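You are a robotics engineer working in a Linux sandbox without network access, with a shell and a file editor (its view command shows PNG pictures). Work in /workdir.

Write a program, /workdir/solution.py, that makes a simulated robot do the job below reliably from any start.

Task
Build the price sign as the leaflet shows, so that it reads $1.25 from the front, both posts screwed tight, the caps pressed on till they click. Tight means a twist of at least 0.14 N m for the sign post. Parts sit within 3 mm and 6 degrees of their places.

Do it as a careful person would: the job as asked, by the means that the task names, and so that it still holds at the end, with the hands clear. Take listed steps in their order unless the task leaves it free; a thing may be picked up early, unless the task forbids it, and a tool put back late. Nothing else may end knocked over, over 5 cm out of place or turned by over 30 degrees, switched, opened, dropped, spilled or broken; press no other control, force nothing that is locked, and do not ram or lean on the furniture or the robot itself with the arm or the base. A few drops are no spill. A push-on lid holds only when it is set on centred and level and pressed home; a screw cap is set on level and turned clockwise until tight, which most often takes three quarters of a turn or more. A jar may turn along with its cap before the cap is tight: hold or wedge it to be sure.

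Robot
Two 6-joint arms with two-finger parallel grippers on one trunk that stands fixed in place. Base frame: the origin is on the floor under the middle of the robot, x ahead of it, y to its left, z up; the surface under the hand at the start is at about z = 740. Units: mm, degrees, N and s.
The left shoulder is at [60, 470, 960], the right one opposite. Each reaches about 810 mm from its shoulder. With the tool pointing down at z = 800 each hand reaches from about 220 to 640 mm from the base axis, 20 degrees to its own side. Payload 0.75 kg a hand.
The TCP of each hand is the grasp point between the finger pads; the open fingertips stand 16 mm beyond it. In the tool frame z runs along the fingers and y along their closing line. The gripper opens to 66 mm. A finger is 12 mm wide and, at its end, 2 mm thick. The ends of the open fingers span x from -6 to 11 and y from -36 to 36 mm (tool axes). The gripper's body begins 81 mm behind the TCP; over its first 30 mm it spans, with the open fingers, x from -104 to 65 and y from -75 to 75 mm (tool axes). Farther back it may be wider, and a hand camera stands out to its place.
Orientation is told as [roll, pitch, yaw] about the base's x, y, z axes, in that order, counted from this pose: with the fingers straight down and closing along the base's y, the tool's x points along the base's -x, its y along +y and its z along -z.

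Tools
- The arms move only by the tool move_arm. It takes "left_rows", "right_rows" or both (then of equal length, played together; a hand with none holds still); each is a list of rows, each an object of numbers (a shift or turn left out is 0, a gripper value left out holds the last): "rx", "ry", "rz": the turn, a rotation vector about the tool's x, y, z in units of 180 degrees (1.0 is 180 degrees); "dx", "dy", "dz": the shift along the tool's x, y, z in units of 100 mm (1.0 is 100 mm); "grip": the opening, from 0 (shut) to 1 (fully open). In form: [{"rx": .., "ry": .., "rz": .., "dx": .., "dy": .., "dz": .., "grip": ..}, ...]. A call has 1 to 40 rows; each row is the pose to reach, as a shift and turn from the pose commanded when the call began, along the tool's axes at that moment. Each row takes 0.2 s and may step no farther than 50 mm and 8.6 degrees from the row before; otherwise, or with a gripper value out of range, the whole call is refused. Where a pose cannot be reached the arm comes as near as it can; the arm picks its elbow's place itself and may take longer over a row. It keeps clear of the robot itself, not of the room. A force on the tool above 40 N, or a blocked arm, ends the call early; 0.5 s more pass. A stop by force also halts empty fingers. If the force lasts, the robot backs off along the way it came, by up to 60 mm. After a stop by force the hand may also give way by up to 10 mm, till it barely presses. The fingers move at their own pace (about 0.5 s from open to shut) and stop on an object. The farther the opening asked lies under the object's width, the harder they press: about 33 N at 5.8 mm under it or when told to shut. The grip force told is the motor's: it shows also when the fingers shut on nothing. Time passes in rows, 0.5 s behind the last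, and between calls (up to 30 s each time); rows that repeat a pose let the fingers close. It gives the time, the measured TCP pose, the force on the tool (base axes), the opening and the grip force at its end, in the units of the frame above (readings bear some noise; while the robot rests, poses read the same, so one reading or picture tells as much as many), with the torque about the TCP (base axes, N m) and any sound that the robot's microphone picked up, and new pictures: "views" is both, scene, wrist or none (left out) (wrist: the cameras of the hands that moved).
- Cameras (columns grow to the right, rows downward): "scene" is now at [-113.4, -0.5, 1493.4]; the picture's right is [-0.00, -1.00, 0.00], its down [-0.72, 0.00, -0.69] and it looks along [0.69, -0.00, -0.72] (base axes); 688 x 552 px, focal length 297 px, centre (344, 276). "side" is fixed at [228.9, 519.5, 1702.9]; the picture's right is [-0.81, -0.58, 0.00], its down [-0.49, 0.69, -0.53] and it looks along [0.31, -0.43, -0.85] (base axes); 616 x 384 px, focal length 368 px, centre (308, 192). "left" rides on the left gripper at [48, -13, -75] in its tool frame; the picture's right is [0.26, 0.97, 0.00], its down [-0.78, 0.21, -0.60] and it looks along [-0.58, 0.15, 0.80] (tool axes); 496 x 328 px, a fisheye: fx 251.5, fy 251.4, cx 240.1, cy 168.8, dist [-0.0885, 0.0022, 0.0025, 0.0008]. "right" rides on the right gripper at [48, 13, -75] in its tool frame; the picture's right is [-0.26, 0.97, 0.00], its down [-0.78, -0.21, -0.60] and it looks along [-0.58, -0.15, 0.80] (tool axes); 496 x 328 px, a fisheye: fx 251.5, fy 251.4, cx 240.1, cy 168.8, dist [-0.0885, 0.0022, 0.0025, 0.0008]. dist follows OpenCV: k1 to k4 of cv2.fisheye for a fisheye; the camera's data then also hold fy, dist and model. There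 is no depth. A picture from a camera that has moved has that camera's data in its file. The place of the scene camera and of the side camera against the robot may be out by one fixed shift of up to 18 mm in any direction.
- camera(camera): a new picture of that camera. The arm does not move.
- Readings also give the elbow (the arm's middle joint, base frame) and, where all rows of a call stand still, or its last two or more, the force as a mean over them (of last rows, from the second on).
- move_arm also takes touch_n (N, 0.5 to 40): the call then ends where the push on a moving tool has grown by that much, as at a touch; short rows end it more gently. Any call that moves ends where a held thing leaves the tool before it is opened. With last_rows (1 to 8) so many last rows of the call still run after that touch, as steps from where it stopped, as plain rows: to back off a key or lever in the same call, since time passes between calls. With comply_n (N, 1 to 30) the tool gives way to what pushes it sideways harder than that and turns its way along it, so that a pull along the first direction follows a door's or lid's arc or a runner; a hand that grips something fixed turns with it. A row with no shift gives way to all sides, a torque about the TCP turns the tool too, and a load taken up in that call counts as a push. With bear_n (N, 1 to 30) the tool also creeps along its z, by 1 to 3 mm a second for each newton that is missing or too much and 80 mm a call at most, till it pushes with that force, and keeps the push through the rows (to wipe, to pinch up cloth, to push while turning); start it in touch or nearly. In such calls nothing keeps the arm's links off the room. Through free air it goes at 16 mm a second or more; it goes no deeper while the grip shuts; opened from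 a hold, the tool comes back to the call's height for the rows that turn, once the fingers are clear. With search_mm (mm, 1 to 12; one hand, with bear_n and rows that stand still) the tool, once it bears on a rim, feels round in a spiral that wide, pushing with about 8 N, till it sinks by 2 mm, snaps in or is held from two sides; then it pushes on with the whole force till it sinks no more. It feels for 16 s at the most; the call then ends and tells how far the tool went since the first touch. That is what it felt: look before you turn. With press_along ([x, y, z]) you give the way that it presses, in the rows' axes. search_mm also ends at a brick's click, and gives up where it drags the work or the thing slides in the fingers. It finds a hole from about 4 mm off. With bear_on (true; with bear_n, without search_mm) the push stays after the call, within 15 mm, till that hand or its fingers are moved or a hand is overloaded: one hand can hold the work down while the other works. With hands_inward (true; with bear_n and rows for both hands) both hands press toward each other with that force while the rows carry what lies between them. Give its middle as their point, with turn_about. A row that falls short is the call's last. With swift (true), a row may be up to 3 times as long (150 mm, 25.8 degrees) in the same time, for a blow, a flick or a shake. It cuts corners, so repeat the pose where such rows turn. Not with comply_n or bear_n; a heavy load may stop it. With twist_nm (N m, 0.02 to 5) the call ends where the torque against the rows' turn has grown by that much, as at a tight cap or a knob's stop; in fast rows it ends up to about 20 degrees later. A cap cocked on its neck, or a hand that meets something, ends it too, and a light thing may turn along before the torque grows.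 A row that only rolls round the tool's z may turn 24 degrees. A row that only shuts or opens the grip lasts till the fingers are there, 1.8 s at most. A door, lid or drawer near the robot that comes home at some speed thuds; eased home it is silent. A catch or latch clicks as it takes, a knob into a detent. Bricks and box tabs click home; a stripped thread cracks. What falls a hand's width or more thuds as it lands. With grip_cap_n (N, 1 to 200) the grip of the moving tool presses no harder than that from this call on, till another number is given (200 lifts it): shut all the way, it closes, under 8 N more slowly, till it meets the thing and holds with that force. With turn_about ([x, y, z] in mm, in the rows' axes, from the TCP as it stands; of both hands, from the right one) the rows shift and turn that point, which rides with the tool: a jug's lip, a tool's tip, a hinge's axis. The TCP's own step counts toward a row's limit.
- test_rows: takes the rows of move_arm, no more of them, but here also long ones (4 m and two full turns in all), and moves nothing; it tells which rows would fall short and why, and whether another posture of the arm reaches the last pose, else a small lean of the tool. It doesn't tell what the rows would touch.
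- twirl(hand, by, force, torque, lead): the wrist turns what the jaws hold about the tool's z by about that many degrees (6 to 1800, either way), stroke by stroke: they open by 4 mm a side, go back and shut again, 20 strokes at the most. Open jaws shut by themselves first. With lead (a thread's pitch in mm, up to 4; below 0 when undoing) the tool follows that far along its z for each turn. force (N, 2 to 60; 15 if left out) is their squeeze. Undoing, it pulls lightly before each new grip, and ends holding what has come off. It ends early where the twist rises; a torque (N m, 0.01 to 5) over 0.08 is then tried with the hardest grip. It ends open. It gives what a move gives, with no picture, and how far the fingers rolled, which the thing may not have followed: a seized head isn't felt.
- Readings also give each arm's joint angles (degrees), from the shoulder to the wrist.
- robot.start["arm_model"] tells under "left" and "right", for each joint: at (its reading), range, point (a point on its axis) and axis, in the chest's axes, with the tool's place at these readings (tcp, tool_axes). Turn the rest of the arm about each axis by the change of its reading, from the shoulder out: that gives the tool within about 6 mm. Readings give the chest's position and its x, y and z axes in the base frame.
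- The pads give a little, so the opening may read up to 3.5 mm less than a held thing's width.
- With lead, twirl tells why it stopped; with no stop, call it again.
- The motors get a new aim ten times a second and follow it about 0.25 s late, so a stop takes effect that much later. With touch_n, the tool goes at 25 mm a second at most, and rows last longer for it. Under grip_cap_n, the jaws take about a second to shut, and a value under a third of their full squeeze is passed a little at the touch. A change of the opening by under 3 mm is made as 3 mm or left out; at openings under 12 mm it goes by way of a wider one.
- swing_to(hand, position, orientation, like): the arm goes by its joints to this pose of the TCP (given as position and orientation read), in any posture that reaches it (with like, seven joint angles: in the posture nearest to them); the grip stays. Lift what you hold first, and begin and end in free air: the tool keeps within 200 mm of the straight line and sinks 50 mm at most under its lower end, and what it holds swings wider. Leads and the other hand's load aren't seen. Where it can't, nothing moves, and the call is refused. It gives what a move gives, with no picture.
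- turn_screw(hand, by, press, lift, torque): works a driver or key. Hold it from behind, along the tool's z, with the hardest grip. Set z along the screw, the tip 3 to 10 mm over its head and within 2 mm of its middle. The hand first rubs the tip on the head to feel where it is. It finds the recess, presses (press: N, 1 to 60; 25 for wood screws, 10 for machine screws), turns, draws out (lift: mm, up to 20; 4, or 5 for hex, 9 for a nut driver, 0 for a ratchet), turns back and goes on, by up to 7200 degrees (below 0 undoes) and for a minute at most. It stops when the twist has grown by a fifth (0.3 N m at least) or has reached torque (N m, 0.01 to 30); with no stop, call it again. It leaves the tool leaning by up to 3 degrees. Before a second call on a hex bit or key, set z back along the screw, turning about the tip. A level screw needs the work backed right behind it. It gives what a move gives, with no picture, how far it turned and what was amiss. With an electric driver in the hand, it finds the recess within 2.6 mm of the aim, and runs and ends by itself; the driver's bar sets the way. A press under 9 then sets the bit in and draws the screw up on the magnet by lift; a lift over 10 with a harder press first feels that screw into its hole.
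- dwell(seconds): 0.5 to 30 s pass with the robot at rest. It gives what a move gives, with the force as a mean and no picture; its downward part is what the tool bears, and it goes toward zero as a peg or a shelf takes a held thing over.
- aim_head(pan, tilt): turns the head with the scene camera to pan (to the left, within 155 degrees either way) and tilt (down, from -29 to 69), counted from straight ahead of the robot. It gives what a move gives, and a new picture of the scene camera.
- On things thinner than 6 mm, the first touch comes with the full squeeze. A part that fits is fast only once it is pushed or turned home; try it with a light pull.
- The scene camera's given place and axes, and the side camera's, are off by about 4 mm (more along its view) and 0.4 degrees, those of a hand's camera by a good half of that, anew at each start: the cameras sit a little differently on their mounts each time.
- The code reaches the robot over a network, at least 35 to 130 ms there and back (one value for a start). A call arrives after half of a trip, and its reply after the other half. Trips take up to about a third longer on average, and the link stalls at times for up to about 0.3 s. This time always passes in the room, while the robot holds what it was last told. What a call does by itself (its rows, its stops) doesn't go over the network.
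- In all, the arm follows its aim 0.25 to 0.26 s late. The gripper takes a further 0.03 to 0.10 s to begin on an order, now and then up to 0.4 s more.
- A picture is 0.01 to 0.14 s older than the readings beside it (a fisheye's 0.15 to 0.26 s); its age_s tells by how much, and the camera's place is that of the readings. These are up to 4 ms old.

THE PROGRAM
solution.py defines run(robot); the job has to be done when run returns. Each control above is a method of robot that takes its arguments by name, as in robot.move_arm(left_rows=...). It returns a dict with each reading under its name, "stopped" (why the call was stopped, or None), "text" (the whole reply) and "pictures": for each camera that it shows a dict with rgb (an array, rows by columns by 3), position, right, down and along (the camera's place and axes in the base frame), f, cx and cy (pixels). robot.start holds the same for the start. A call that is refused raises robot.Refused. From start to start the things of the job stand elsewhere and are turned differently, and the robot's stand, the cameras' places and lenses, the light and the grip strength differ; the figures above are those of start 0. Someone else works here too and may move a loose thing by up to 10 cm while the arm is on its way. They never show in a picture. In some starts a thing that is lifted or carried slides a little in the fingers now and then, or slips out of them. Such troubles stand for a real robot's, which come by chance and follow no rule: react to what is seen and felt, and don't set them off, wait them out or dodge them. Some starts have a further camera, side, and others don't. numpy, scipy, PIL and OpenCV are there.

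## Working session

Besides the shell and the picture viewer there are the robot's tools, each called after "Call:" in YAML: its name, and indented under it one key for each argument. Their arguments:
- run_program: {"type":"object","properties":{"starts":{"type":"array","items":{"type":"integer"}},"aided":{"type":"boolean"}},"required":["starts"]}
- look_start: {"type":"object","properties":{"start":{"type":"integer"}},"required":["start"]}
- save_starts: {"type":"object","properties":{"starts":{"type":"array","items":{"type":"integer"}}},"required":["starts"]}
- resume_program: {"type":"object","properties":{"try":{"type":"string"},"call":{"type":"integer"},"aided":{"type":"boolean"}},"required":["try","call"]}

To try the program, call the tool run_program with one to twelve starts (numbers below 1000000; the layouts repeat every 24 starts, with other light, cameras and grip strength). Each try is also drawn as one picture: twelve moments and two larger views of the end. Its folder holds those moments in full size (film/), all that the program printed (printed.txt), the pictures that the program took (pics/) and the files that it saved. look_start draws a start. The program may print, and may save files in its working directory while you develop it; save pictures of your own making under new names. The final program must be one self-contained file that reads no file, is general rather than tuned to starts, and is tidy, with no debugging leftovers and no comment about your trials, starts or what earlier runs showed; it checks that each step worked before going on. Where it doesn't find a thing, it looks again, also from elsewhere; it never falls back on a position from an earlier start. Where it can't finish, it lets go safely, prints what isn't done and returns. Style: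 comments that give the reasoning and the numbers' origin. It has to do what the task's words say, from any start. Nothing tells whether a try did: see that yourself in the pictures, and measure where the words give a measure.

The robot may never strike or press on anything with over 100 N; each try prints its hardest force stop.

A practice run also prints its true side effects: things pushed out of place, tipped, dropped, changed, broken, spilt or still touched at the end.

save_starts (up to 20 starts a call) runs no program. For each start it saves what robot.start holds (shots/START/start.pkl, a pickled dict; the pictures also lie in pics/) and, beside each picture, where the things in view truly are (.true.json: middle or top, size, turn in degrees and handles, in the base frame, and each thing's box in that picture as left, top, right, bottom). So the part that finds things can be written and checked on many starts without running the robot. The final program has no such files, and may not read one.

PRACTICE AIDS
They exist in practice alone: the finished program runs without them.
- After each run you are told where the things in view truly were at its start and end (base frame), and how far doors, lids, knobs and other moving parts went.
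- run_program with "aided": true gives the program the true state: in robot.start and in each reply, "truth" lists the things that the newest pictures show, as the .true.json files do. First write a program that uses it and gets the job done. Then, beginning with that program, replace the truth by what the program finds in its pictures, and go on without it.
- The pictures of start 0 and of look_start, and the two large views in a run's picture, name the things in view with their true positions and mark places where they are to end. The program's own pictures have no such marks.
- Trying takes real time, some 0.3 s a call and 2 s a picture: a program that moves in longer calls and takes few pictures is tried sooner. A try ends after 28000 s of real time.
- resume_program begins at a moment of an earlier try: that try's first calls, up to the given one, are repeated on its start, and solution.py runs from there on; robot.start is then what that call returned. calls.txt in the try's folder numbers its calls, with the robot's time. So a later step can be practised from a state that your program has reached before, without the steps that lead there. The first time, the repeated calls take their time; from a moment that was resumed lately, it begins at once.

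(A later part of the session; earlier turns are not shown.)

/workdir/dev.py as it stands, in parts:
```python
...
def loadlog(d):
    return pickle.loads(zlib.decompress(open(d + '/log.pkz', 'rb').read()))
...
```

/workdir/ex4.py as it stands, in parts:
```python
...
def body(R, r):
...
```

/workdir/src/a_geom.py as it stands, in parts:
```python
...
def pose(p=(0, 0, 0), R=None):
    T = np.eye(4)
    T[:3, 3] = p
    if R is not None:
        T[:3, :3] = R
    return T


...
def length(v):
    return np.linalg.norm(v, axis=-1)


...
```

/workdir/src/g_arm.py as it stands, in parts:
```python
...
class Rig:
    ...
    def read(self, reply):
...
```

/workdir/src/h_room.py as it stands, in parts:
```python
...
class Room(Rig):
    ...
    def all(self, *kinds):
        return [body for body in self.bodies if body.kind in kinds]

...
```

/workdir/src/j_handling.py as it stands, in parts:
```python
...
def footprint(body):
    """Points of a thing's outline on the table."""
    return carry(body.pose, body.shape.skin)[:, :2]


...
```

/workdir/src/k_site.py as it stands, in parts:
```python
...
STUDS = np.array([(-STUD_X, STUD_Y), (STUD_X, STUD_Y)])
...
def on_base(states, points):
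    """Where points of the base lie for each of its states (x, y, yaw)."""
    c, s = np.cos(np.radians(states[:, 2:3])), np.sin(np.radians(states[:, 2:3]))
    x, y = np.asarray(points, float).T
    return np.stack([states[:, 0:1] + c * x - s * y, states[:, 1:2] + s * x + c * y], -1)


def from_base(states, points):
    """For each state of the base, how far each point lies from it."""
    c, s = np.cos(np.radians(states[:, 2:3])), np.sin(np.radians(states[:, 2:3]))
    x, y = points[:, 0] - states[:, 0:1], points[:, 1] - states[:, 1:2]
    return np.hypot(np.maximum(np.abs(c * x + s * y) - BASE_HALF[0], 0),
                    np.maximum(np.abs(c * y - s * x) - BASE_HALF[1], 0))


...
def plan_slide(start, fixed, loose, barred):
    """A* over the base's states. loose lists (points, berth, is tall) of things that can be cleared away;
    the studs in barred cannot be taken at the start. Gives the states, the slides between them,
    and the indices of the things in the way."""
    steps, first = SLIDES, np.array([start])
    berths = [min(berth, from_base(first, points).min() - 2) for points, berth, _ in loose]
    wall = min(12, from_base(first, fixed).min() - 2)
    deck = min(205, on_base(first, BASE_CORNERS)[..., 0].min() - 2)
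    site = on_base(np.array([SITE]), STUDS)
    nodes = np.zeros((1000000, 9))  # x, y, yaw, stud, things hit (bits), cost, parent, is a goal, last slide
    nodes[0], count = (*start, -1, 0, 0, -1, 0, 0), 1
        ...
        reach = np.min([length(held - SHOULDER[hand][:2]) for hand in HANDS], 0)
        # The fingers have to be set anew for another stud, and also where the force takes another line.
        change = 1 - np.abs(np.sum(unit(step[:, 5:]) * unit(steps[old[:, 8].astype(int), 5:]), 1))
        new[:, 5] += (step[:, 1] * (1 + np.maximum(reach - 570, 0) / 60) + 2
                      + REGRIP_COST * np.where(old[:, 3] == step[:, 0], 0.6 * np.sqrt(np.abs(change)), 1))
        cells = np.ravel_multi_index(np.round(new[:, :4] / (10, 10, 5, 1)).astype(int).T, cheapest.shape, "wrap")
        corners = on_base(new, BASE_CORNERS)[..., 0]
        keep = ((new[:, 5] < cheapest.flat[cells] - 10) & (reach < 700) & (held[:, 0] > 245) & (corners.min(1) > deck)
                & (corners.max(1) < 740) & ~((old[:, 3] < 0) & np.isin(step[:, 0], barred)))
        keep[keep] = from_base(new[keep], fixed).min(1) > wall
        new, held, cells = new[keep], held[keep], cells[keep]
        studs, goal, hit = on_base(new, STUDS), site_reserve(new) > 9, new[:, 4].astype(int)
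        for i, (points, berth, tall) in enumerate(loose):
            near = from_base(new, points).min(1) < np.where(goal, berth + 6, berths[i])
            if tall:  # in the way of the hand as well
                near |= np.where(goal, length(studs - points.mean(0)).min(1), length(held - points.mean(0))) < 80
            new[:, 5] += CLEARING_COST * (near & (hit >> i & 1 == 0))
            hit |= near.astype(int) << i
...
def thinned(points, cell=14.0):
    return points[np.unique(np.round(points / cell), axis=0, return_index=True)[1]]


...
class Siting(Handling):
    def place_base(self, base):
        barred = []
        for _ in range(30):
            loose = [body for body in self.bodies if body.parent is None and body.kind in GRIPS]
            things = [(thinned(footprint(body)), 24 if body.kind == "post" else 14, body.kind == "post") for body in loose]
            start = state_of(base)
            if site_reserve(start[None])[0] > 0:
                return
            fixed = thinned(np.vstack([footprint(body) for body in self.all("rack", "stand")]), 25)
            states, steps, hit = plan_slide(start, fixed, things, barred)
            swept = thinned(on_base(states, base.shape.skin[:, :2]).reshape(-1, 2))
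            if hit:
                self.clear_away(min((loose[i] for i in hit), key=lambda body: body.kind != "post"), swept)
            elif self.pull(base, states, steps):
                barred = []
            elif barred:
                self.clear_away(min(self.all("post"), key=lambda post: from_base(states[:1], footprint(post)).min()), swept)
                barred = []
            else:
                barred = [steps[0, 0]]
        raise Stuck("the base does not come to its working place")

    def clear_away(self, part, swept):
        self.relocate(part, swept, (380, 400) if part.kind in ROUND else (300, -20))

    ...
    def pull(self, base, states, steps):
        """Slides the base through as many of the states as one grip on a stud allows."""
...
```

```bash
cd /workdir && cat src/rec.py exlib.py ex4.py mk.py mock.py lay.py dev.py tile.py zoom.py
```

```text
# ---- development only ----
import pickle, zlib, time, traceback, os, base64, sys
np.set_printoptions(precision=2, suppress=True, linewidth=220)
LOG = open('log.txt', 'w')
def log(*a):
    print(*a, file=LOG); LOG.flush()
class Recorder:
    def __init__(s, robot, n=0):
        s._r = robot; s.start = robot.start; s.Refused = robot.Refused; s.log = [('start', {}, robot.start)]; s.n = n; s.clock = 0; s.truth = {}
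    def __getattr__(s, name):
        f = getattr(s._r, name)
        def g(**kw):
            s.n += 1
            r = f(**kw); s.log.append((name, kw, r)); s.clock = r.get('clock', s.clock)
            opts = {k: v for k, v in kw.items() if not k.endswith('_rows') and k not in ('like', 'position', 'orientation', 'seconds', 'camera')}
            if r.get('stopped') or (opts and name not in ('swing_to', 'aim_head')):
                known = ('clock', 'left_', 'right_', 'chest', 'head pan', 'truth')
                h = kw.get('hand', 'left' if 'left_rows' in kw else 'right')
                log(f'  #{s.n} t={s.clock} {name} {opts} -> p{r.get(h + "_position")} o{r.get(h + "_orientation")} F{r.get(h + "_contact_force")} T{r.get(h + "_torque")} w{r.get(h + "_grip_width")} |', ' / '.join(l for l in r['text'].split('\n') if not l.startswith(known))[:600])
            elif 'sound' in r.get('text', '') or 'heard' in r.get('text', ''):
                log(f'  #{s.n} SOUND', [l for l in r['text'].split('\n') if 'sound' in l or 'heard' in l])
            return r
        return g
    def note(s, tag, data): s.log.append(('note', tag, data))
    def save(s):
        open('log.pkz', 'wb').write(zlib.compress(pickle.dumps(s.log), 1))
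def dev_draw(view, outlines, scale=2, gamma=0.7):
    im = (255 * (view.rgb[..., ::-1] / 255) ** gamma).astype(np.uint8)
    im = cv2.resize(im, None, fx=scale, fy=scale, interpolation=cv2.INTER_CUBIC)
    for o, good in outlines:
        if not len(o.pixels): continue
        ok = (o.weights * (np.abs(o.offsets) < 1.0)).max(1) > 0.15
        for p, g in zip(o.pixels, ok):
            cv2.circle(im, tuple(np.round(((p + .5) * scale - .5) * 16).astype(int)), 11, ((0, 255, 0) if g else (255, 0, 255)) if good else (255, 255, 0), -1, cv2.LINE_AA, 4)
    return im[::-1, ::-1] if view.dist is not None else im
def dev_state(job):
    return dict(arms={h: (a.q.copy(), a.opening, a.pose.copy(), a.camera.pose.copy()) for h, a in job.arms.items()}, bodies=[(b.kind, b.pose.copy(), b.lost) for b in job.bodies])
def dev_patch():
    fit0, study0 = Belief.fit, Room.study
    DR = []
    def fit(self, view, camera, body, *a, **k):
        self.outline = None; self.surprise = 0; before = inverse(camera.pose) @ body.pose
        share = fit0(self, view, camera, body, *a, **k)
        if share is not None: DR.append((body, share, self.outline, self.surprise, length(gap(before, inverse(camera.pose) @ body.pose)[:3])))
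        return share
    def study(self, view, camera, *a, **k):
        DR.clear(); t = time.process_time(); out = study0(self, view, camera, *a, **k); r = self.robot
        name = getattr(camera.parent, 'hand', 'scene'); n = getattr(view, 'n', r.n)
        log(f'  look #{n} {name} {time.process_time() - t:.1f}s:', ', '.join(f'{b.kind} {s:.2f}/{len(o.pixels)} s{u:.1f} d{d:.1f}' for b, s, o, u, d in DR))
        os.makedirs('dbg', exist_ok=True); cv2.imwrite(f'dbg/{n:04d}_{name}.jpg', dev_draw(view, [(o, s >= 0.45) for b, s, o, u, d in DR]))
        r.note('look', (n, name, dev_state(self)))
        return out
    picture0 = Room.picture
    def picture(self, arm):
        v = picture0(self, arm); v.n = self.robot.n; return v
    Belief.fit, Room.study, Room.picture = fit, study, picture
def dev_dump(job, tag):
    r = job.robot; job.robot = None; reply = job.reply; job.reply = {k: v for k, v in reply.items() if k != 'pictures'}
    shapes = [b.shape for b in job.bodies]; job.belief.outline = None
    for b in job.bodies: b.shape = None
    import io
    class P(pickle.Pickler):
        def reducer_override(self, o):
            if type(o).__name__ in ('Body', 'Arm', 'Belief') : return (dict, (), None, None, iter([('__class__', type(o).__name__)] + list(o.__dict__.items())))
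            return NotImplemented
    f = io.BytesIO(); P(f).dump(dict(job.__dict__)); os.makedirs('ck', exist_ok=True)
    open(f'ck/{r.n:04d}_{tag.replace(" ", "_")}.pkl', 'wb').write(f.getvalue())
    for b, s in zip(job.bodies, shapes): b.shape = s
    job.robot, job.reply = r, reply; log(f'== checkpoint {tag} at call {r.n} t={r.clock}')
def dev_load(cls, robot, blob):
    seen = {}
    def build(o):
        if id(o) in seen: return seen[id(o)]
        if isinstance(o, dict) and '__class__' in o:
            new = seen[id(o)] = object.__new__(globals()[o['__class__']])
            new.__dict__.update({k: build(v) for k, v in o.items() if k != '__class__'})
            if o['__class__'] == 'Body': new.shape = SHAPES.get(new.kind)
            return new
        if isinstance(o, dict): return {build(k): build(v) for k, v in o.items()}
        if isinstance(o, (list, tuple, set)): return type(o)(build(v) for v in o)
        return o
    raw = pickle.loads(blob); job = object.__new__(cls); job.__dict__.update(build(raw)); job.robot = robot
    return job
RESUME = None
KINDS = {'sign base': 'base', 'sign post': 'post', 'post cap': 'cap', 'tile rail': 'tile rail', 'grooved rail': 'grooved rail'}
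def ex_init(r):
    R = JOB(r); rng = np.random.default_rng(1)
    for a in R.arms.values(): R.swing(a, REST[a.hand])
    for a in R.arms.values(): R.calibrate_camera(a)
    r.aim_head(pan=0, tilt=48); tr = r.camera(camera='scene')['truth']
    for t in tr:
        x, y, _ = t['centre']; n = t['name']
        if n in KINDS: R.add(KINDS[n], standing(x + rng.normal() * 3, y + rng.normal() * 3, t['yaw']), sigmas((5, 5, 0), (0, 0, 2 if n[-1] in 'el' else 0)))
        if n == 'five tile':
            rack = R.add('rack', standing(588, y - 78, -90), sigmas((5, 5, 0), (0, 0, 1)))
            for p, w in RACK_PLACES.items(): R.add('tile' if w > 30 else 'point tile', pose(p), sigmas((.4, .3, .2), (1, .4, .5)), rack)
        if n == 'red header card':
            st = R.add('stand', standing(638, y, -90), sigmas((5, 5, 0), (0, 0, 1)))
            R.add('header card', pose((0, 22, 5)), sigmas((2, 2, 1), (1.5, .4, .5)), st); R.add('foot card', pose((0, -22, 5)), sigmas((2, 2, 1), (1.5, .4, .5)), st)
    return R
def show(R, tag=''):
    log(tag, '; '.join(f'{b.kind} {b.pose[:3, 3].round(1)} {yaw_of(b.pose):.1f}' for b in R.bodies if b.kind in ('base', 'post', 'cap', 'tile rail', 'grooved rail')))
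def werr(A, B): return np.r_[B[:3, 3] - A[:3, 3], turn_of(B[:3, :3] @ A[:3, :3].T)]
def servo(R, arm, goal, tol=0.6, tries=5):
    for i in range(tries):
        e = werr(goal(), arm.pose); log('    servo', e)
        if length(e[:2]) < tol and abs(e[2]) < 2 and length(e[3:]) < 0.6: return
        R.slide(arm, goal(), 40)
    log('    servo end', werr(goal(), arm.pose))
def ex_take(R, arm, body, grip, wide, back=45, lift=30, axis=None):
    goal = lambda: body.pose @ grip
    pre = lambda: goal() @ pose((0, 0, -back))
    R.travel(arm, pre(), opening=66); R.look(arm); R.slide(arm, pre(), 60); R.look(arm)
    R.slide(arm, goal(), 50, opening=wide); servo(R, arm, goal, 0.8, 3)
    R.grip(arm, 0); log('  gripped', arm.opening, R.reply[arm.hand + '_grasp_force'])
    R.belief.attach(body, arm, sigmas(0.8, 1.0)); arm.held = body
    R.slide(arm, shifted(arm.pose, UP * lift), 50); R.look(arm); log('  in hand', gap(inverse(grip), body.place), np.sqrt(np.diag(R.belief.doubt(body, arm))))
def main(body):
    def run(robot):
        dev_patch(); r = Recorder(robot, RESUME[0] if RESUME else 0); R = None
        try:
            R = dev_load(JOB, r, RESUME[1]) if RESUME else ex_init(r)
            body(R, r)
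        except Exception: log(traceback.format_exc())
        r.save()
    return run
def tr(r, cam='right', names=('sign post', 'sign base')):
    t = r.camera(camera=cam)['truth']; log('   TRUTH', [(x['name'], x['centre'], x['yaw'], x['tilt']) for x in t if x['name'] in names and x['centre'][0] < 450])
def roll(R, arm, by, step=20, **kw):
    n = int(np.ceil(abs(by) / step)); C = arm.command; q0 = arm.q[5]
    s = R.play(arm, [C @ pose(R=rot_z(by * (i + 1) / n)) for i in range(n)], **kw)
    log('   rolled %.1f %.1f' % (q0, arm.q[5]), arm.pose[:3, 3], 'lag %.2f' % gap(forward(arm.hand, arm.q), arm.command)[5], 'T', R.reply[arm.hand + '_torque'], 'w', arm.opening, s is not None); return s
JOB = Siting
def body(R, r):
    L, Rt = R.left, R.right; base = R.all('base')[0]
    for a, p, yaw in ((L, (370, 270, 1020), -30), (Rt, (370, -170, 1020), 30)):
        R.travel(a, pose(p, tool_axes(yaw))); R.look(a); show(R)
    pull0 = Siting.pull
    def pull(self, base, states, stud):
        log('PULL', stud, states[0], states[-1], len(states)); ok = pull0(self, base, states, stud); log('  ->', ok, state_of(base), 't', r.clock); return ok
    Siting.pull = pull
    lay0 = Handling.lay
    def lay(self, part, near, sigma): log('  lay', part.kind, near[:3, 3], yaw_of(near)); lay0(self, part, near, sigma)
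    Handling.lay = lay
    R.place_base(base); show(R); dev_dump(R, 'sited')
run = main(body)
# mk.py script.py [checkpoint.pkl]: development solution.py
import sys, base64, zlib
from dev import source
s = source() + open('/workdir/src/rec.py').read()
if len(sys.argv) > 2:
    s += "RESUME = (%d, zlib.decompress(base64.b64decode(%r)))\n" % (int(sys.argv[2].split('/')[-1][:4]), base64.b64encode(zlib.compress(open(sys.argv[2], 'rb').read())))
s += open(sys.argv[1]).read()
open('/workdir/solution.py', 'w').write(s); compile(s, 'solution.py', 'exec'); print(len(s))
# offline kinematic mock: python mock.py 'code using R' layouts...
from dev import *; exec(source()); from lay import things; import traceback
KINDS = {'sign base': 'base', 'sign post': 'post', 'post cap': 'cap', 'tile rail': 'tile rail', 'grooved rail': 'grooved rail'}
class Mock:
    class Refused(Exception): pass
    def __init__(s):
        s.cmd={h:forward(h,REST[h]+sag(h,REST[h])) for h in HANDS}; s.q={h:REST[h].copy() for h in HANDS}; s.w={h:66. for h in HANDS}; s.clock=0; s.n=0; s.strain={h:0 for h in HANDS}; s.start=s.reply()
    def reply(s):
        r=dict(clock=s.clock,stopped=None,text='',pictures={})
        for h in HANDS:
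            T=forward(h,s.q[h]); r[h+'_position']=T[:3,3]; r[h+'_orientation']=Rotation.from_matrix(T[:3,:3]@DOWN).as_euler('xyz',degrees=True); r[h+'_joint angles']=np.insert(s.q[h],2,0); r[h+'_grip_width']=s.w[h]; r[h+'_contact_force']=np.zeros(3); r[h+'_torque']=np.zeros(3)
        return r
    def move_arm(s,**k):
        s.n+=1
        for h in HANDS:
            rows=k.get(h+'_rows')
            if rows:
                assert len(rows)<=40; prev=pose(); s.clock+=.2*len(rows)+.6
                for w in rows:
                    T=nudge(np.array([w[k] for k in("dx","dy","dz","rx","ry","rz")])*sigmas(100.,180.)); g=gap(prev,T); prev=T
                    assert length(g[:3])<=50 and (length(g[3:])<=8.6 or length(g[:5])<.01 and abs(g[5])<=24),g
                    if 'grip' in w: s.w[h]=w['grip']*66
                s.cmd[h]=s.cmd[h]@T
        return s.reply()
    def dwell(s,seconds): s.n+=1; s.clock+=seconds+.4; return s.reply()
def patch():
    f0=Rig.follow
    def follow(self,arm,path,*a,**k):
        self.robot.q[arm.hand]=np.array(path[-1]); k.pop('touch_n',None); return f0(self,arm,path,*a,**k)
    Rig.follow=follow
    def look(self,*arms): self.call('dwell',seconds=.5); return {b:1. for b in self.bodies}
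    Room.look=look
    def clasp(self,arm,grip,what): self.grip(arm,grip.width); V and print('   %s takes %s yaw %d pitch %d at %s t=%d'%(arm.hand,what,grip.yaw,grip.pitch,grip.point,self.robot.clock)); LOG.append(what+':'+arm.hand[0]+str(grip.pitch))
    Handling.clasp=clasp
V=False; LOG=[]
def world(s,cls,seed=0):
    R=cls(Mock()); rng=np.random.default_rng(seed+s)
    for a in R.arms.values():
        a.command=R.robot.cmd[a.hand]
        if seed: a.errors[:]=rng.normal(size=len(ARM_SIGMAS))*ARM_SIGMAS; a.refresh()
    for t in things(s):
        x,y,_=t['centre']; n=t['name']
        if n in KINDS: R.add(KINDS[n],standing(x,y,t['yaw']),np.zeros(6))
        if n=='five tile':
            rack=R.add('rack',standing(588,y-78,-90),np.zeros(6))
            for (p,w),sign in zip(RACK_PLACES.items(),'53$.271'): R.add('tile' if w>30 else 'point tile',pose(p),np.zeros(6),rack).sign=sign
        if n=='red header card':
            st=R.add('stand',standing(638,y,-90),np.zeros(6)); R.add('header card',pose((0,22,4.5)),np.zeros(6),st); R.add('foot card',pose((0,-22,4.5)),np.zeros(6),st)
    return R
if __name__=='__main__':
    patch(); V='-v' in sys.argv; cls=Job if 'Job' in globals() else Siting; seed=int(next((a[2:] for a in sys.argv if a.startswith('-s')),0))
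    for s in [int(a) for a in sys.argv[2:] if a[0]!='-'] or range(24):
        R=world(s,cls,seed); t=time.process_time(); LOG.clear(); err=''
        try: exec(sys.argv[1])
        except Stuck as e: err='STUCK '+str(e)+' '+' '.join(f.name for f in traceback.extract_tb(e.__traceback__)[2:])
        print(s,'cpu %.0f'%(time.process_time()-t),'t=%d'%R.robot.clock,' '.join(LOG),err,flush=True)
from dev import *; import cv2
def things(s):
    T={}
    for f in glob.glob(f'/workdir/shots/{s}/pics/*.true.json'):
        for t in json.load(open(f))['things']: T[(t['name'],tuple(t['centre']))]=t
    return list(T.values())
if __name__=='__main__':
  ims=[]; k=0.3
  for s in range(24):
    im=np.full((190,350,3),255,np.uint8); P=lambda x,y:(int((600-y)*k),int((780-x)*k))
    for y in (470,-470): cv2.circle(im,P(60,y),int(585*k),(200,200,200),1)
    def rect(x,y,a,b,yaw,c,th=-1):
        u=np.array([np.cos(np.radians(yaw)),np.sin(np.radians(yaw))]); v=np.array([-u[1],u[0]])
        pts=np.array([P(*(np.array([x,y])+i*u*a/2+j*v*b/2)) for i,j in((1,1),(1,-1),(-1,-1),(-1,1))])
        cv2.fillPoly(im,[pts],c) if th<0 else cv2.polylines(im,[pts],True,c,1); cv2.polylines(im,[pts],True,c,1); return v
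    rect(335,90,264,95,-90,(0,200,0),1)
    for t in things(s):
        n=t['name']; c={'sign base':(220,120,40),'tile rail':(0,0,0),'grooved rail':(90,90,90),'sign post':(160,0,160),'post cap':(0,0,255)}.get(n,(0,190,220) if 'tile' in n else (120,120,255) if 'card' in n else (190,190,190))
        x,y=t['centre'][:2]; v=rect(x,y,*t['size'][:2],t['yaw'],c)
        if n=='sign base': cv2.circle(im,P(*(np.array([x,y])-32*v)),3,(255,255,255),-1)
    cv2.putText(im,str(s),(3,14),0,0.5,(0,0,0)); cv2.rectangle(im,(0,0),(349,189),(0,0,0)); ims.append(im)
  sheet(ims,4)
import pickle, zlib, glob, sys, json, time
import numpy as np
np.set_printoptions(precision=2, suppress=True, linewidth=200)
def source(upto='zz'):
    return ''.join(open(f).read() for f in sorted(glob.glob('/workdir/src/[a-z]_*.py')) if f.split('/')[-1] < upto)
def loadlog(d):
    return pickle.loads(zlib.decompress(open(d + '/log.pkz', 'rb').read()))
def draw(view, outlines, scale=2, gamma=0.7, crop=None):
    import cv2
    im = (255 * (view.rgb[..., ::-1] / 255) ** gamma).astype(np.uint8)
    im[~view.usable] = (im[~view.usable] * 0.6 + np.array([40, 0, 40])).astype(np.uint8)
    im = cv2.resize(im, None, fx=scale, fy=scale, interpolation=cv2.INTER_CUBIC)
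    for o in outlines:
        ok = (o.weights * (np.abs(o.offsets) < 1.0)).max(1) > 0.15 if hasattr(o, 'weights') and len(o.pixels) else np.ones(len(o.pixels), bool)
        for p, g in zip(o.pixels, ok):
            cv2.circle(im, tuple(np.round(((p + .5) * scale - .5) * 16).astype(int)), 12, (0, 255, 0) if g else (255, 0, 255), -1, cv2.LINE_AA, 4)
    if crop is not None:
        x, y, w, h = crop; im = im[int(y * scale):int((y + h) * scale), int(x * scale):int((x + w) * scale)]
    return im
def sheet(ims, cols, out='/workdir/v/a.png'):
    import cv2
    H = max(i.shape[0] for i in ims); W = max(i.shape[1] for i in ims)
    ims = [cv2.copyMakeBorder(i, 0, H - i.shape[0], 0, W - i.shape[1], 0) for i in ims]
    while len(ims) % cols: ims.append(np.zeros_like(ims[0]))
    cv2.imwrite(out, np.vstack([np.hstack(ims[i:i + cols]) for i in range(0, len(ims), cols)]))
import sys, cv2, numpy as np
# usage: tile.py out cols scale rot files...
out, cols, sc, rot = sys.argv[1], int(sys.argv[2]), float(sys.argv[3]), int(sys.argv[4])
ims=[]
for f in sys.argv[5:]:
    im=cv2.imread(f)
    if rot: im=im[::-1,::-1].copy()
    im=cv2.resize(im,None,fx=sc,fy=sc,interpolation=cv2.INTER_CUBIC if sc>1 else cv2.INTER_AREA)
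    cv2.putText(im,f.split('/')[-1][:-4],(3,14),0,0.5,(0,255,0),1)
    ims.append(im)
H=max(i.shape[0] for i in ims);W=max(i.shape[1] for i in ims)
ims=[cv2.copyMakeBorder(i,0,H-i.shape[0],0,W-i.shape[1],0) for i in ims]
while len(ims)%cols: ims.append(np.zeros_like(ims[0]))
cv2.imwrite(out,np.vstack([np.hstack(ims[i:i+cols]) for i in range(0,len(ims),cols)]))
import sys, cv2, numpy as np
# zoom.py out scale gamma file:x0,y0,w,h ...  (unrotated pixel coords, with ticks)
out, sc, gam = sys.argv[1], int(sys.argv[2]), float(sys.argv[3]); ims=[]
for a in sys.argv[4:]:
    f,b=a.split(':'); x0,y0,w,h=map(int,b.split(','))
    im=cv2.imread(f)[y0:y0+h,x0:x0+w]; im=(255*(im/255.)**gam).astype(np.uint8)
    im=cv2.resize(im,None,fx=sc,fy=sc,interpolation=cv2.INTER_CUBIC)
    st=10 if sc>=5 else 20
    for x in range(-(-x0//st)*st,x0+w,st):
        X=int((x-x0+.5)*sc); cv2.line(im,(X,0),(X,6),(0,255,0)); cv2.putText(im,str(x),(X-12,17),0,0.35,(0,255,0))
    for y in range(-(-y0//st)*st,y0+h,st):
        Y=int((y-y0+.5)*sc); cv2.line(im,(0,Y),(6,Y),(0,255,0)); cv2.putText(im,str(y),(8,Y+4),0,0.35,(0,255,0))
    ims.append(im)
H=max(i.shape[0] for i in ims)
cv2.imwrite(out,np.hstack([cv2.copyMakeBorder(i,0,H-i.shape[0],0,4,0) for i in ims]))
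```

View /workdir/start0/pics/000_scene.png

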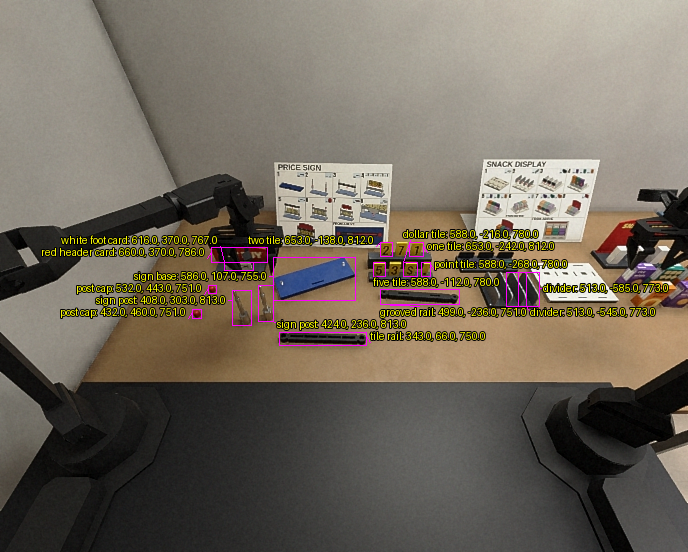

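```bash
cd /workdir && python lay.py && ls shots/0 shots/0/pics && python - <<'E'
import json
print(json.dumps(json.load(open('/workdir/shots/0/pics/000_scene.true.json')))[:1500])
E
```

```text
shots/0:
pics
start.pkl

shots/0/pics:
000_left.json
000_left.png
000_left.true.json
000_right.json
000_right.png
000_right.true.json
000_scene.json
000_scene.png
000_scene.true.json
000_side.json
000_side.png
000_side.true.json
{"time_s": 0.0, "things": [{"name": "sign base", "centre": [586.0, 107.0, 755.0], "size": [264.0, 95.0, 30.0], "yaw": -66.0, "tilt": 0, "foot_top_z": [740.0, 770.0], "box": [273, 257, 355, 300]}, {"name": "tile rail", "centre": [343.0, 66.0, 750.0], "size": [248.0, 24.0, 20.0], "yaw": 88.0, "tilt": 0, "foot_top_z": [740.0, 760.0], "box": [279, 332, 366, 345]}, {"name": "five tile", "centre": [588.0, -112.0, 780.0], "size": [36.0, 6.0, 72.0], "yaw": -90.0, "tilt": 0, "foot_top_z": [744.0, 816.0], "box": [373, 262, 385, 276]}, {"name": "dollar tile", "centre": [588.0, -216.0, 780.0], "size": [36.0, 6.0, 72.0], "yaw": -90.0, "tilt": 0, "foot_top_z": [744.0, 816.0], "box": [403, 262, 417, 276]}, {"name": "point tile", "centre": [588.0, -268.0, 780.0], "size": [20.0, 6.0, 72.0], "yaw": -90.0, "tilt": 0, "foot_top_z": [744.0, 816.0], "box": [421, 262, 430, 276]}, {"name": "two tile", "centre": [653.0, -138.0, 812.0], "size": [36.0, 6.0, 72.0], "yaw": -90.0, "tilt": 0, "foot_top_z": [776.0, 848.0], "box": [380, 242, 392, 256]}, {"name": "one tile", "centre": [653.0, -242.0, 812.0], "size": [36.0, 6.0, 72.0], "yaw": -90.0, "tilt": 0, "foot_top_z": [776.0, 848.0], "box": [409, 242, 423, 256]}, {"name": "grooved rail", "centre": [499.0, -236.0, 751.0], "size": [248.0, 24.0, 22.0], "yaw": -95.0, "tilt": 0, "foot_top_z": [740.0, 762.0], "box": [380, 289, 459, 304]},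 {"name": "red header card", "centre": [660.0, 370.0, 786.0], "size": [190.0, 4.0, 81.0], "yaw": -90.0, "tilt": 0, "foot_top
```

View /workdir/v/a.png

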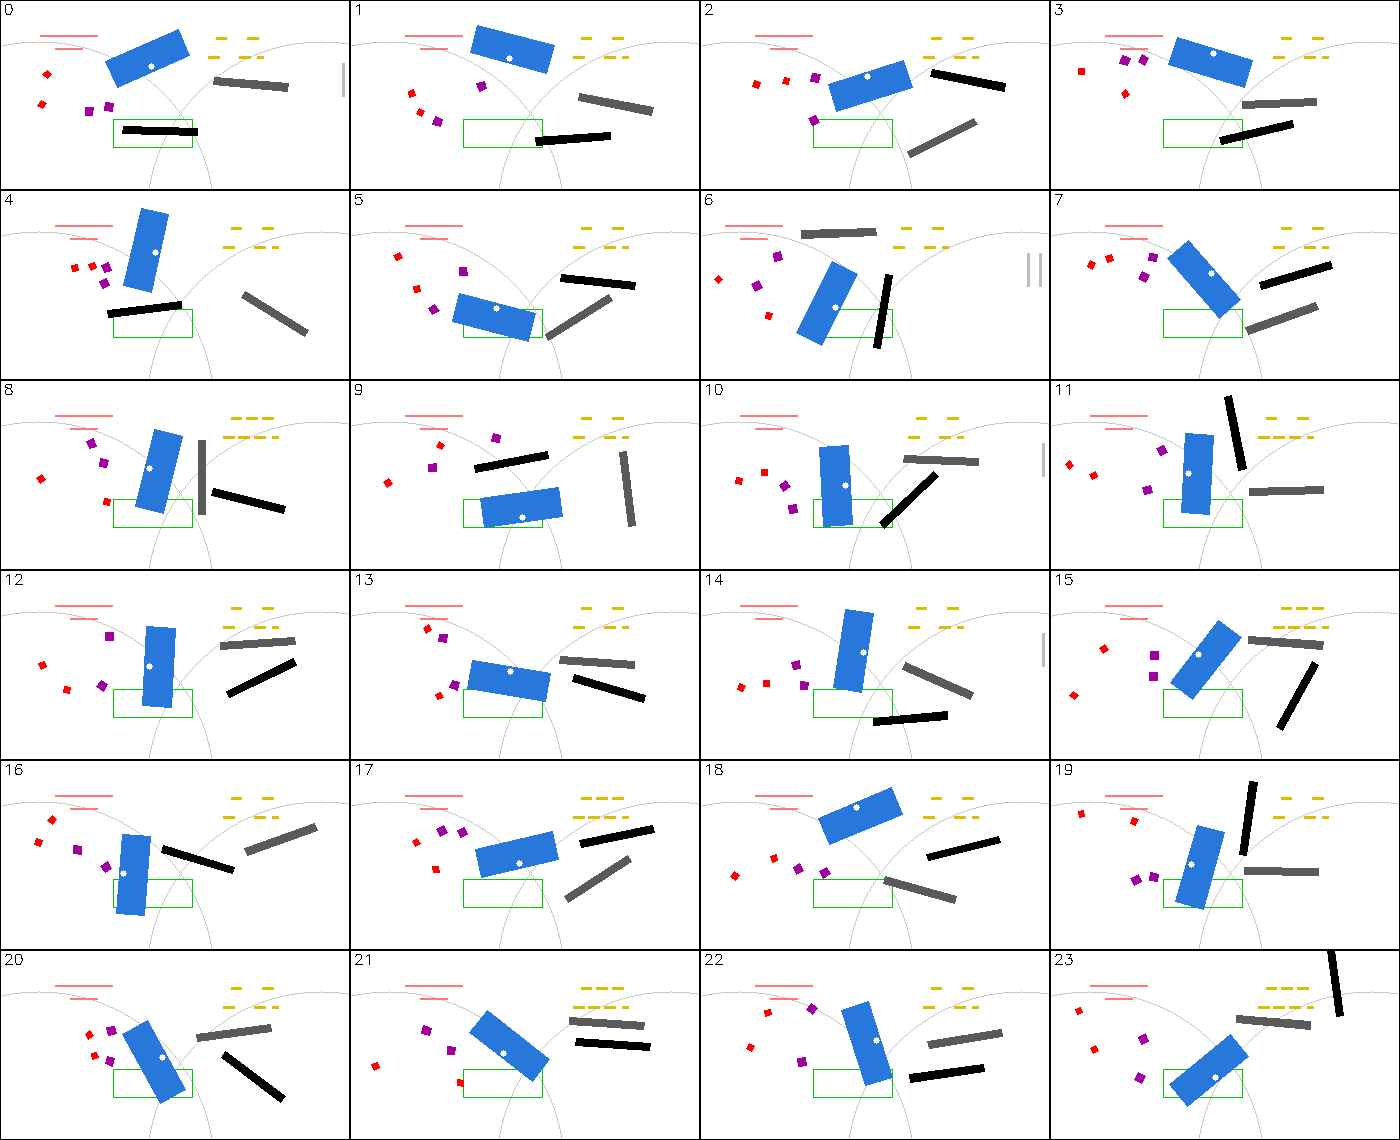

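```bash
cd /workdir && python - <<'E'
import re
p='src/k_site.py'; s=open(p).read()
s=s.replace('''    the studs in barred cannot be taken at the start. Gives the states''','''    no stud can be taken near the points in barred. Gives the states''')
s=s.replace('''                & (corners.max(1) < 740) & ~((old[:, 3] < 0) & np.isin(step[:, 0], barred)))
''','''                & (corners.max(1) < 740))
        for point in barred:
            keep &= (old[:, 3] == step[:, 0]) | (length(held - point) > 60)
''')
s=s.replace('''            states, steps, hit = plan_slide(start, fixed, things, barred)
            swept = thinned(on_base(states, base.shape.skin[:, :2]).reshape(-1, 2))
            if hit:
                self.clear_away(min((loose[i] for i in hit), key=lambda body: body.kind != "post"), swept)
            elif self.pull(base, states, steps):
                barred = []
            elif barred:
                self.clear_away(min(self.all("post"), key=lambda post: from_base(states[:1], footprint(post)).min()), swept)
                barred = []
            else:
                barred = [steps[0, 0]]
''','''            studs = on_base(start[None], STUDS)[0]
            if barred and all(length(stud - barred).min() < 36 for stud in studs):
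                # Neither stud can be got at, and only the posts are tall enough to be the reason.
                barred = []
                self.clear_away(min(self.all("post"), key=lambda post: length(studs - post.pose[:2, 3]).min()), swept)
                continue
            states, steps, hit = plan_slide(start, fixed, things, barred)
            swept = thinned(on_base(states, base.shape.skin[:, :2]).reshape(-1, 2))
            if hit:
                self.clear_away(min((loose[i] for i in hit), key=lambda body: body.kind != "post"), swept)
            elif not self.pull(base, states, steps):
                barred.append(studs[int(steps[0, 0])])
''')
s=s.replace("        barred = []\n        for _ in range(30):","        barred, swept = [], footprint(base)\n        for _ in range(30):")
open(p,'w').write(s)
E
(python mock.py 'R.place_base(R.all("base")[0])' 18 0 1 2 3 4 5 6 7 8 9 10 > /tmp/m1.txt &  python mock.py 'R.place_base(R.all("base")[0])' 11 12 13 14 15 16 17 19 20 21 22 23 > /tmp/m2.txt; wait); cat /tmp/m1.txt /tmp/m2.txt
```

```text
18 cpu 12 t=147 post:l0 stud:l0 stud:l0 stud:l35 stud:l20 stud:l0 
0 cpu 2 t=72 tile rail:l0 stud:l0 stud:l0 
1 cpu 3 t=95 post:l0 stud:l35 stud:l20 stud:l0 
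2 cpu 2 t=91 stud:r35 stud:r0 stud:l0 
3 cpu 2 t=77 stud:r20 stud:l0 stud:l20 
4 cpu 2 t=73 tile rail:l0 stud:l0 stud:l0 
5 cpu 2 t=69 stud:l0 stud:l0 stud:l0 
6 cpu 1 t=36 stud:l0 stud:l0 
7 cpu 1 t=46 stud:l0 stud:l0 
8 cpu 3 t=107 stud:l0 stud:l35 stud:l0 stud:l0 
9 cpu 1 t=35 stud:r20 
10 cpu 0 t=21 stud:l0 
11 cpu 3 t=84 stud:l0 stud:l20 stud:l0 
12 cpu 4 t=91 stud:r20 stud:l35 stud:l20 
13 cpu 1 t=59 stud:l0 stud:l35 
14 cpu 1 t=27 stud:l0 
15 cpu 5 t=88 stud:l35 stud:l0 stud:l20 
16 cpu 4 t=105 stud:l0 stud:l0 stud:l0 stud:l0 
17 cpu 1 t=29 stud:l0 
19 cpu 4 t=91 stud:l0 stud:l0 stud:l0 
20 cpu 1 t=44 stud:l0 stud:l0 
21 cpu 2 t=58 stud:l0 stud:l20 
22 cpu 1 t=27 stud:l0 
23 cpu 0 t=20 stud:r20 
```

```bash
cd /workdir && ls runs/004_start5/pics | head -80 | tr '\n' ' '; ls runs; ls v | tr '\n' ' '; python - <<'E'
from dev import *
L=loadlog('runs/010_start0')
for n,k,r in L[1:]:
    if n=='move_arm':
        print(r.keys()); print(r['text']); break
E
```

```text
000_left.json 000_left.png 000_right.json 000_right.png 000_scene.json 000_scene.png 000_side.json 000_side.png 003_left.json 003_left.png 006_left.json 006_left.png 010_left.json 010_left.png 013_left.json 013_left.png 017_left.json 017_left.png 020_left.json 020_left.png 024_left.json 024_left.png 027_left.json 027_left.png 030_left.json 030_left.png 034_left.json 034_left.png 037_left.json 037_left.png 040_left.json 040_left.png 044_left.json 044_left.png 048_left.json 048_left.png 051_left.json 051_left.png 055_left.json 055_left.png 058_left.json 058_left.png 062_left.json 062_left.png 065_left.json 065_left.png 069_right.json 069_right.png 072_right.json 072_right.png 076_right.json 076_right.png 079_right.json 079_right.png 083_right.json 083_right.png 086_right.json 086_right.png 089_right.json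 089_right.png 093_right.json 093_right.png 096_right.json 096_right.png 100_right.json 100_right.png 103_right.json 103_right.png 003_start0
004_start5
005_start13
005_start17
005_start23
005_start9
006_start13
006_start5
007_start5
008_start5
009_start5
010_start0
010_start11
010_start18
010_start2
011_start0
012_start0
a.png b.png dict_keys(['stopped', 'text', 'clock', 'left_position', 'left_orientation', 'left_contact_force', 'left_torque', 'left_grip_width', 'left_grasp_force', 'left_joint angles', 'left_elbow', 'right_position', 'right_orientation', 'right_contact_force', 'right_torque', 'right_grip_width', 'right_grasp_force', 'right_joint angles', 'right_elbow', "left joints allow a turn about the tool's z of", 'chest position', 'chest axes', 'head pan, tilt', 'truth', 'pictures'])
clock: 6.7
left_position: [370.5, 269.5, 1018.1]
left_orientation: [-0.1, 0.3, -30.1]
left_contact_force: [-6.1, 4.5, -2.0]
left_torque: [0.08, 0.19, -0.01]
left_grip_width: 66.1
left_grasp_force: 0.1
left_joint angles: [32.7, 2.6, 0.0, 94.9, 0.2, 82.8, 2.6]
left_elbow: [122.0, 430.0, 1257.0]
right_position: [267.4, -430.1, 1039.5]
right_orientation: [-0.1, 0.2, -0.1]
right_contact_force: [4.8, -0.2, 0.7]
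right_torque: [-0.03, -0.22, 0.04]
right_grip_width: 66.1
right_grasp_force: 0.0
right_joint angles: [10.9, -27.9, 0.0, 120.5, 0.0, 87.6, 11.0]
right_elbow: [-26.0, -487.0, 1253.0]
left joints allow a turn about the tool's z of: [170.0, -170.0]
chest position: [0.2, -0.0, 960.2]
chest axes: [[1.0, 0.0, 0.0], [0.0, 1.0, 0.0], [0.0, 0.0, 1.0]]
head pan, tilt: [-0.1, 48.0]
```

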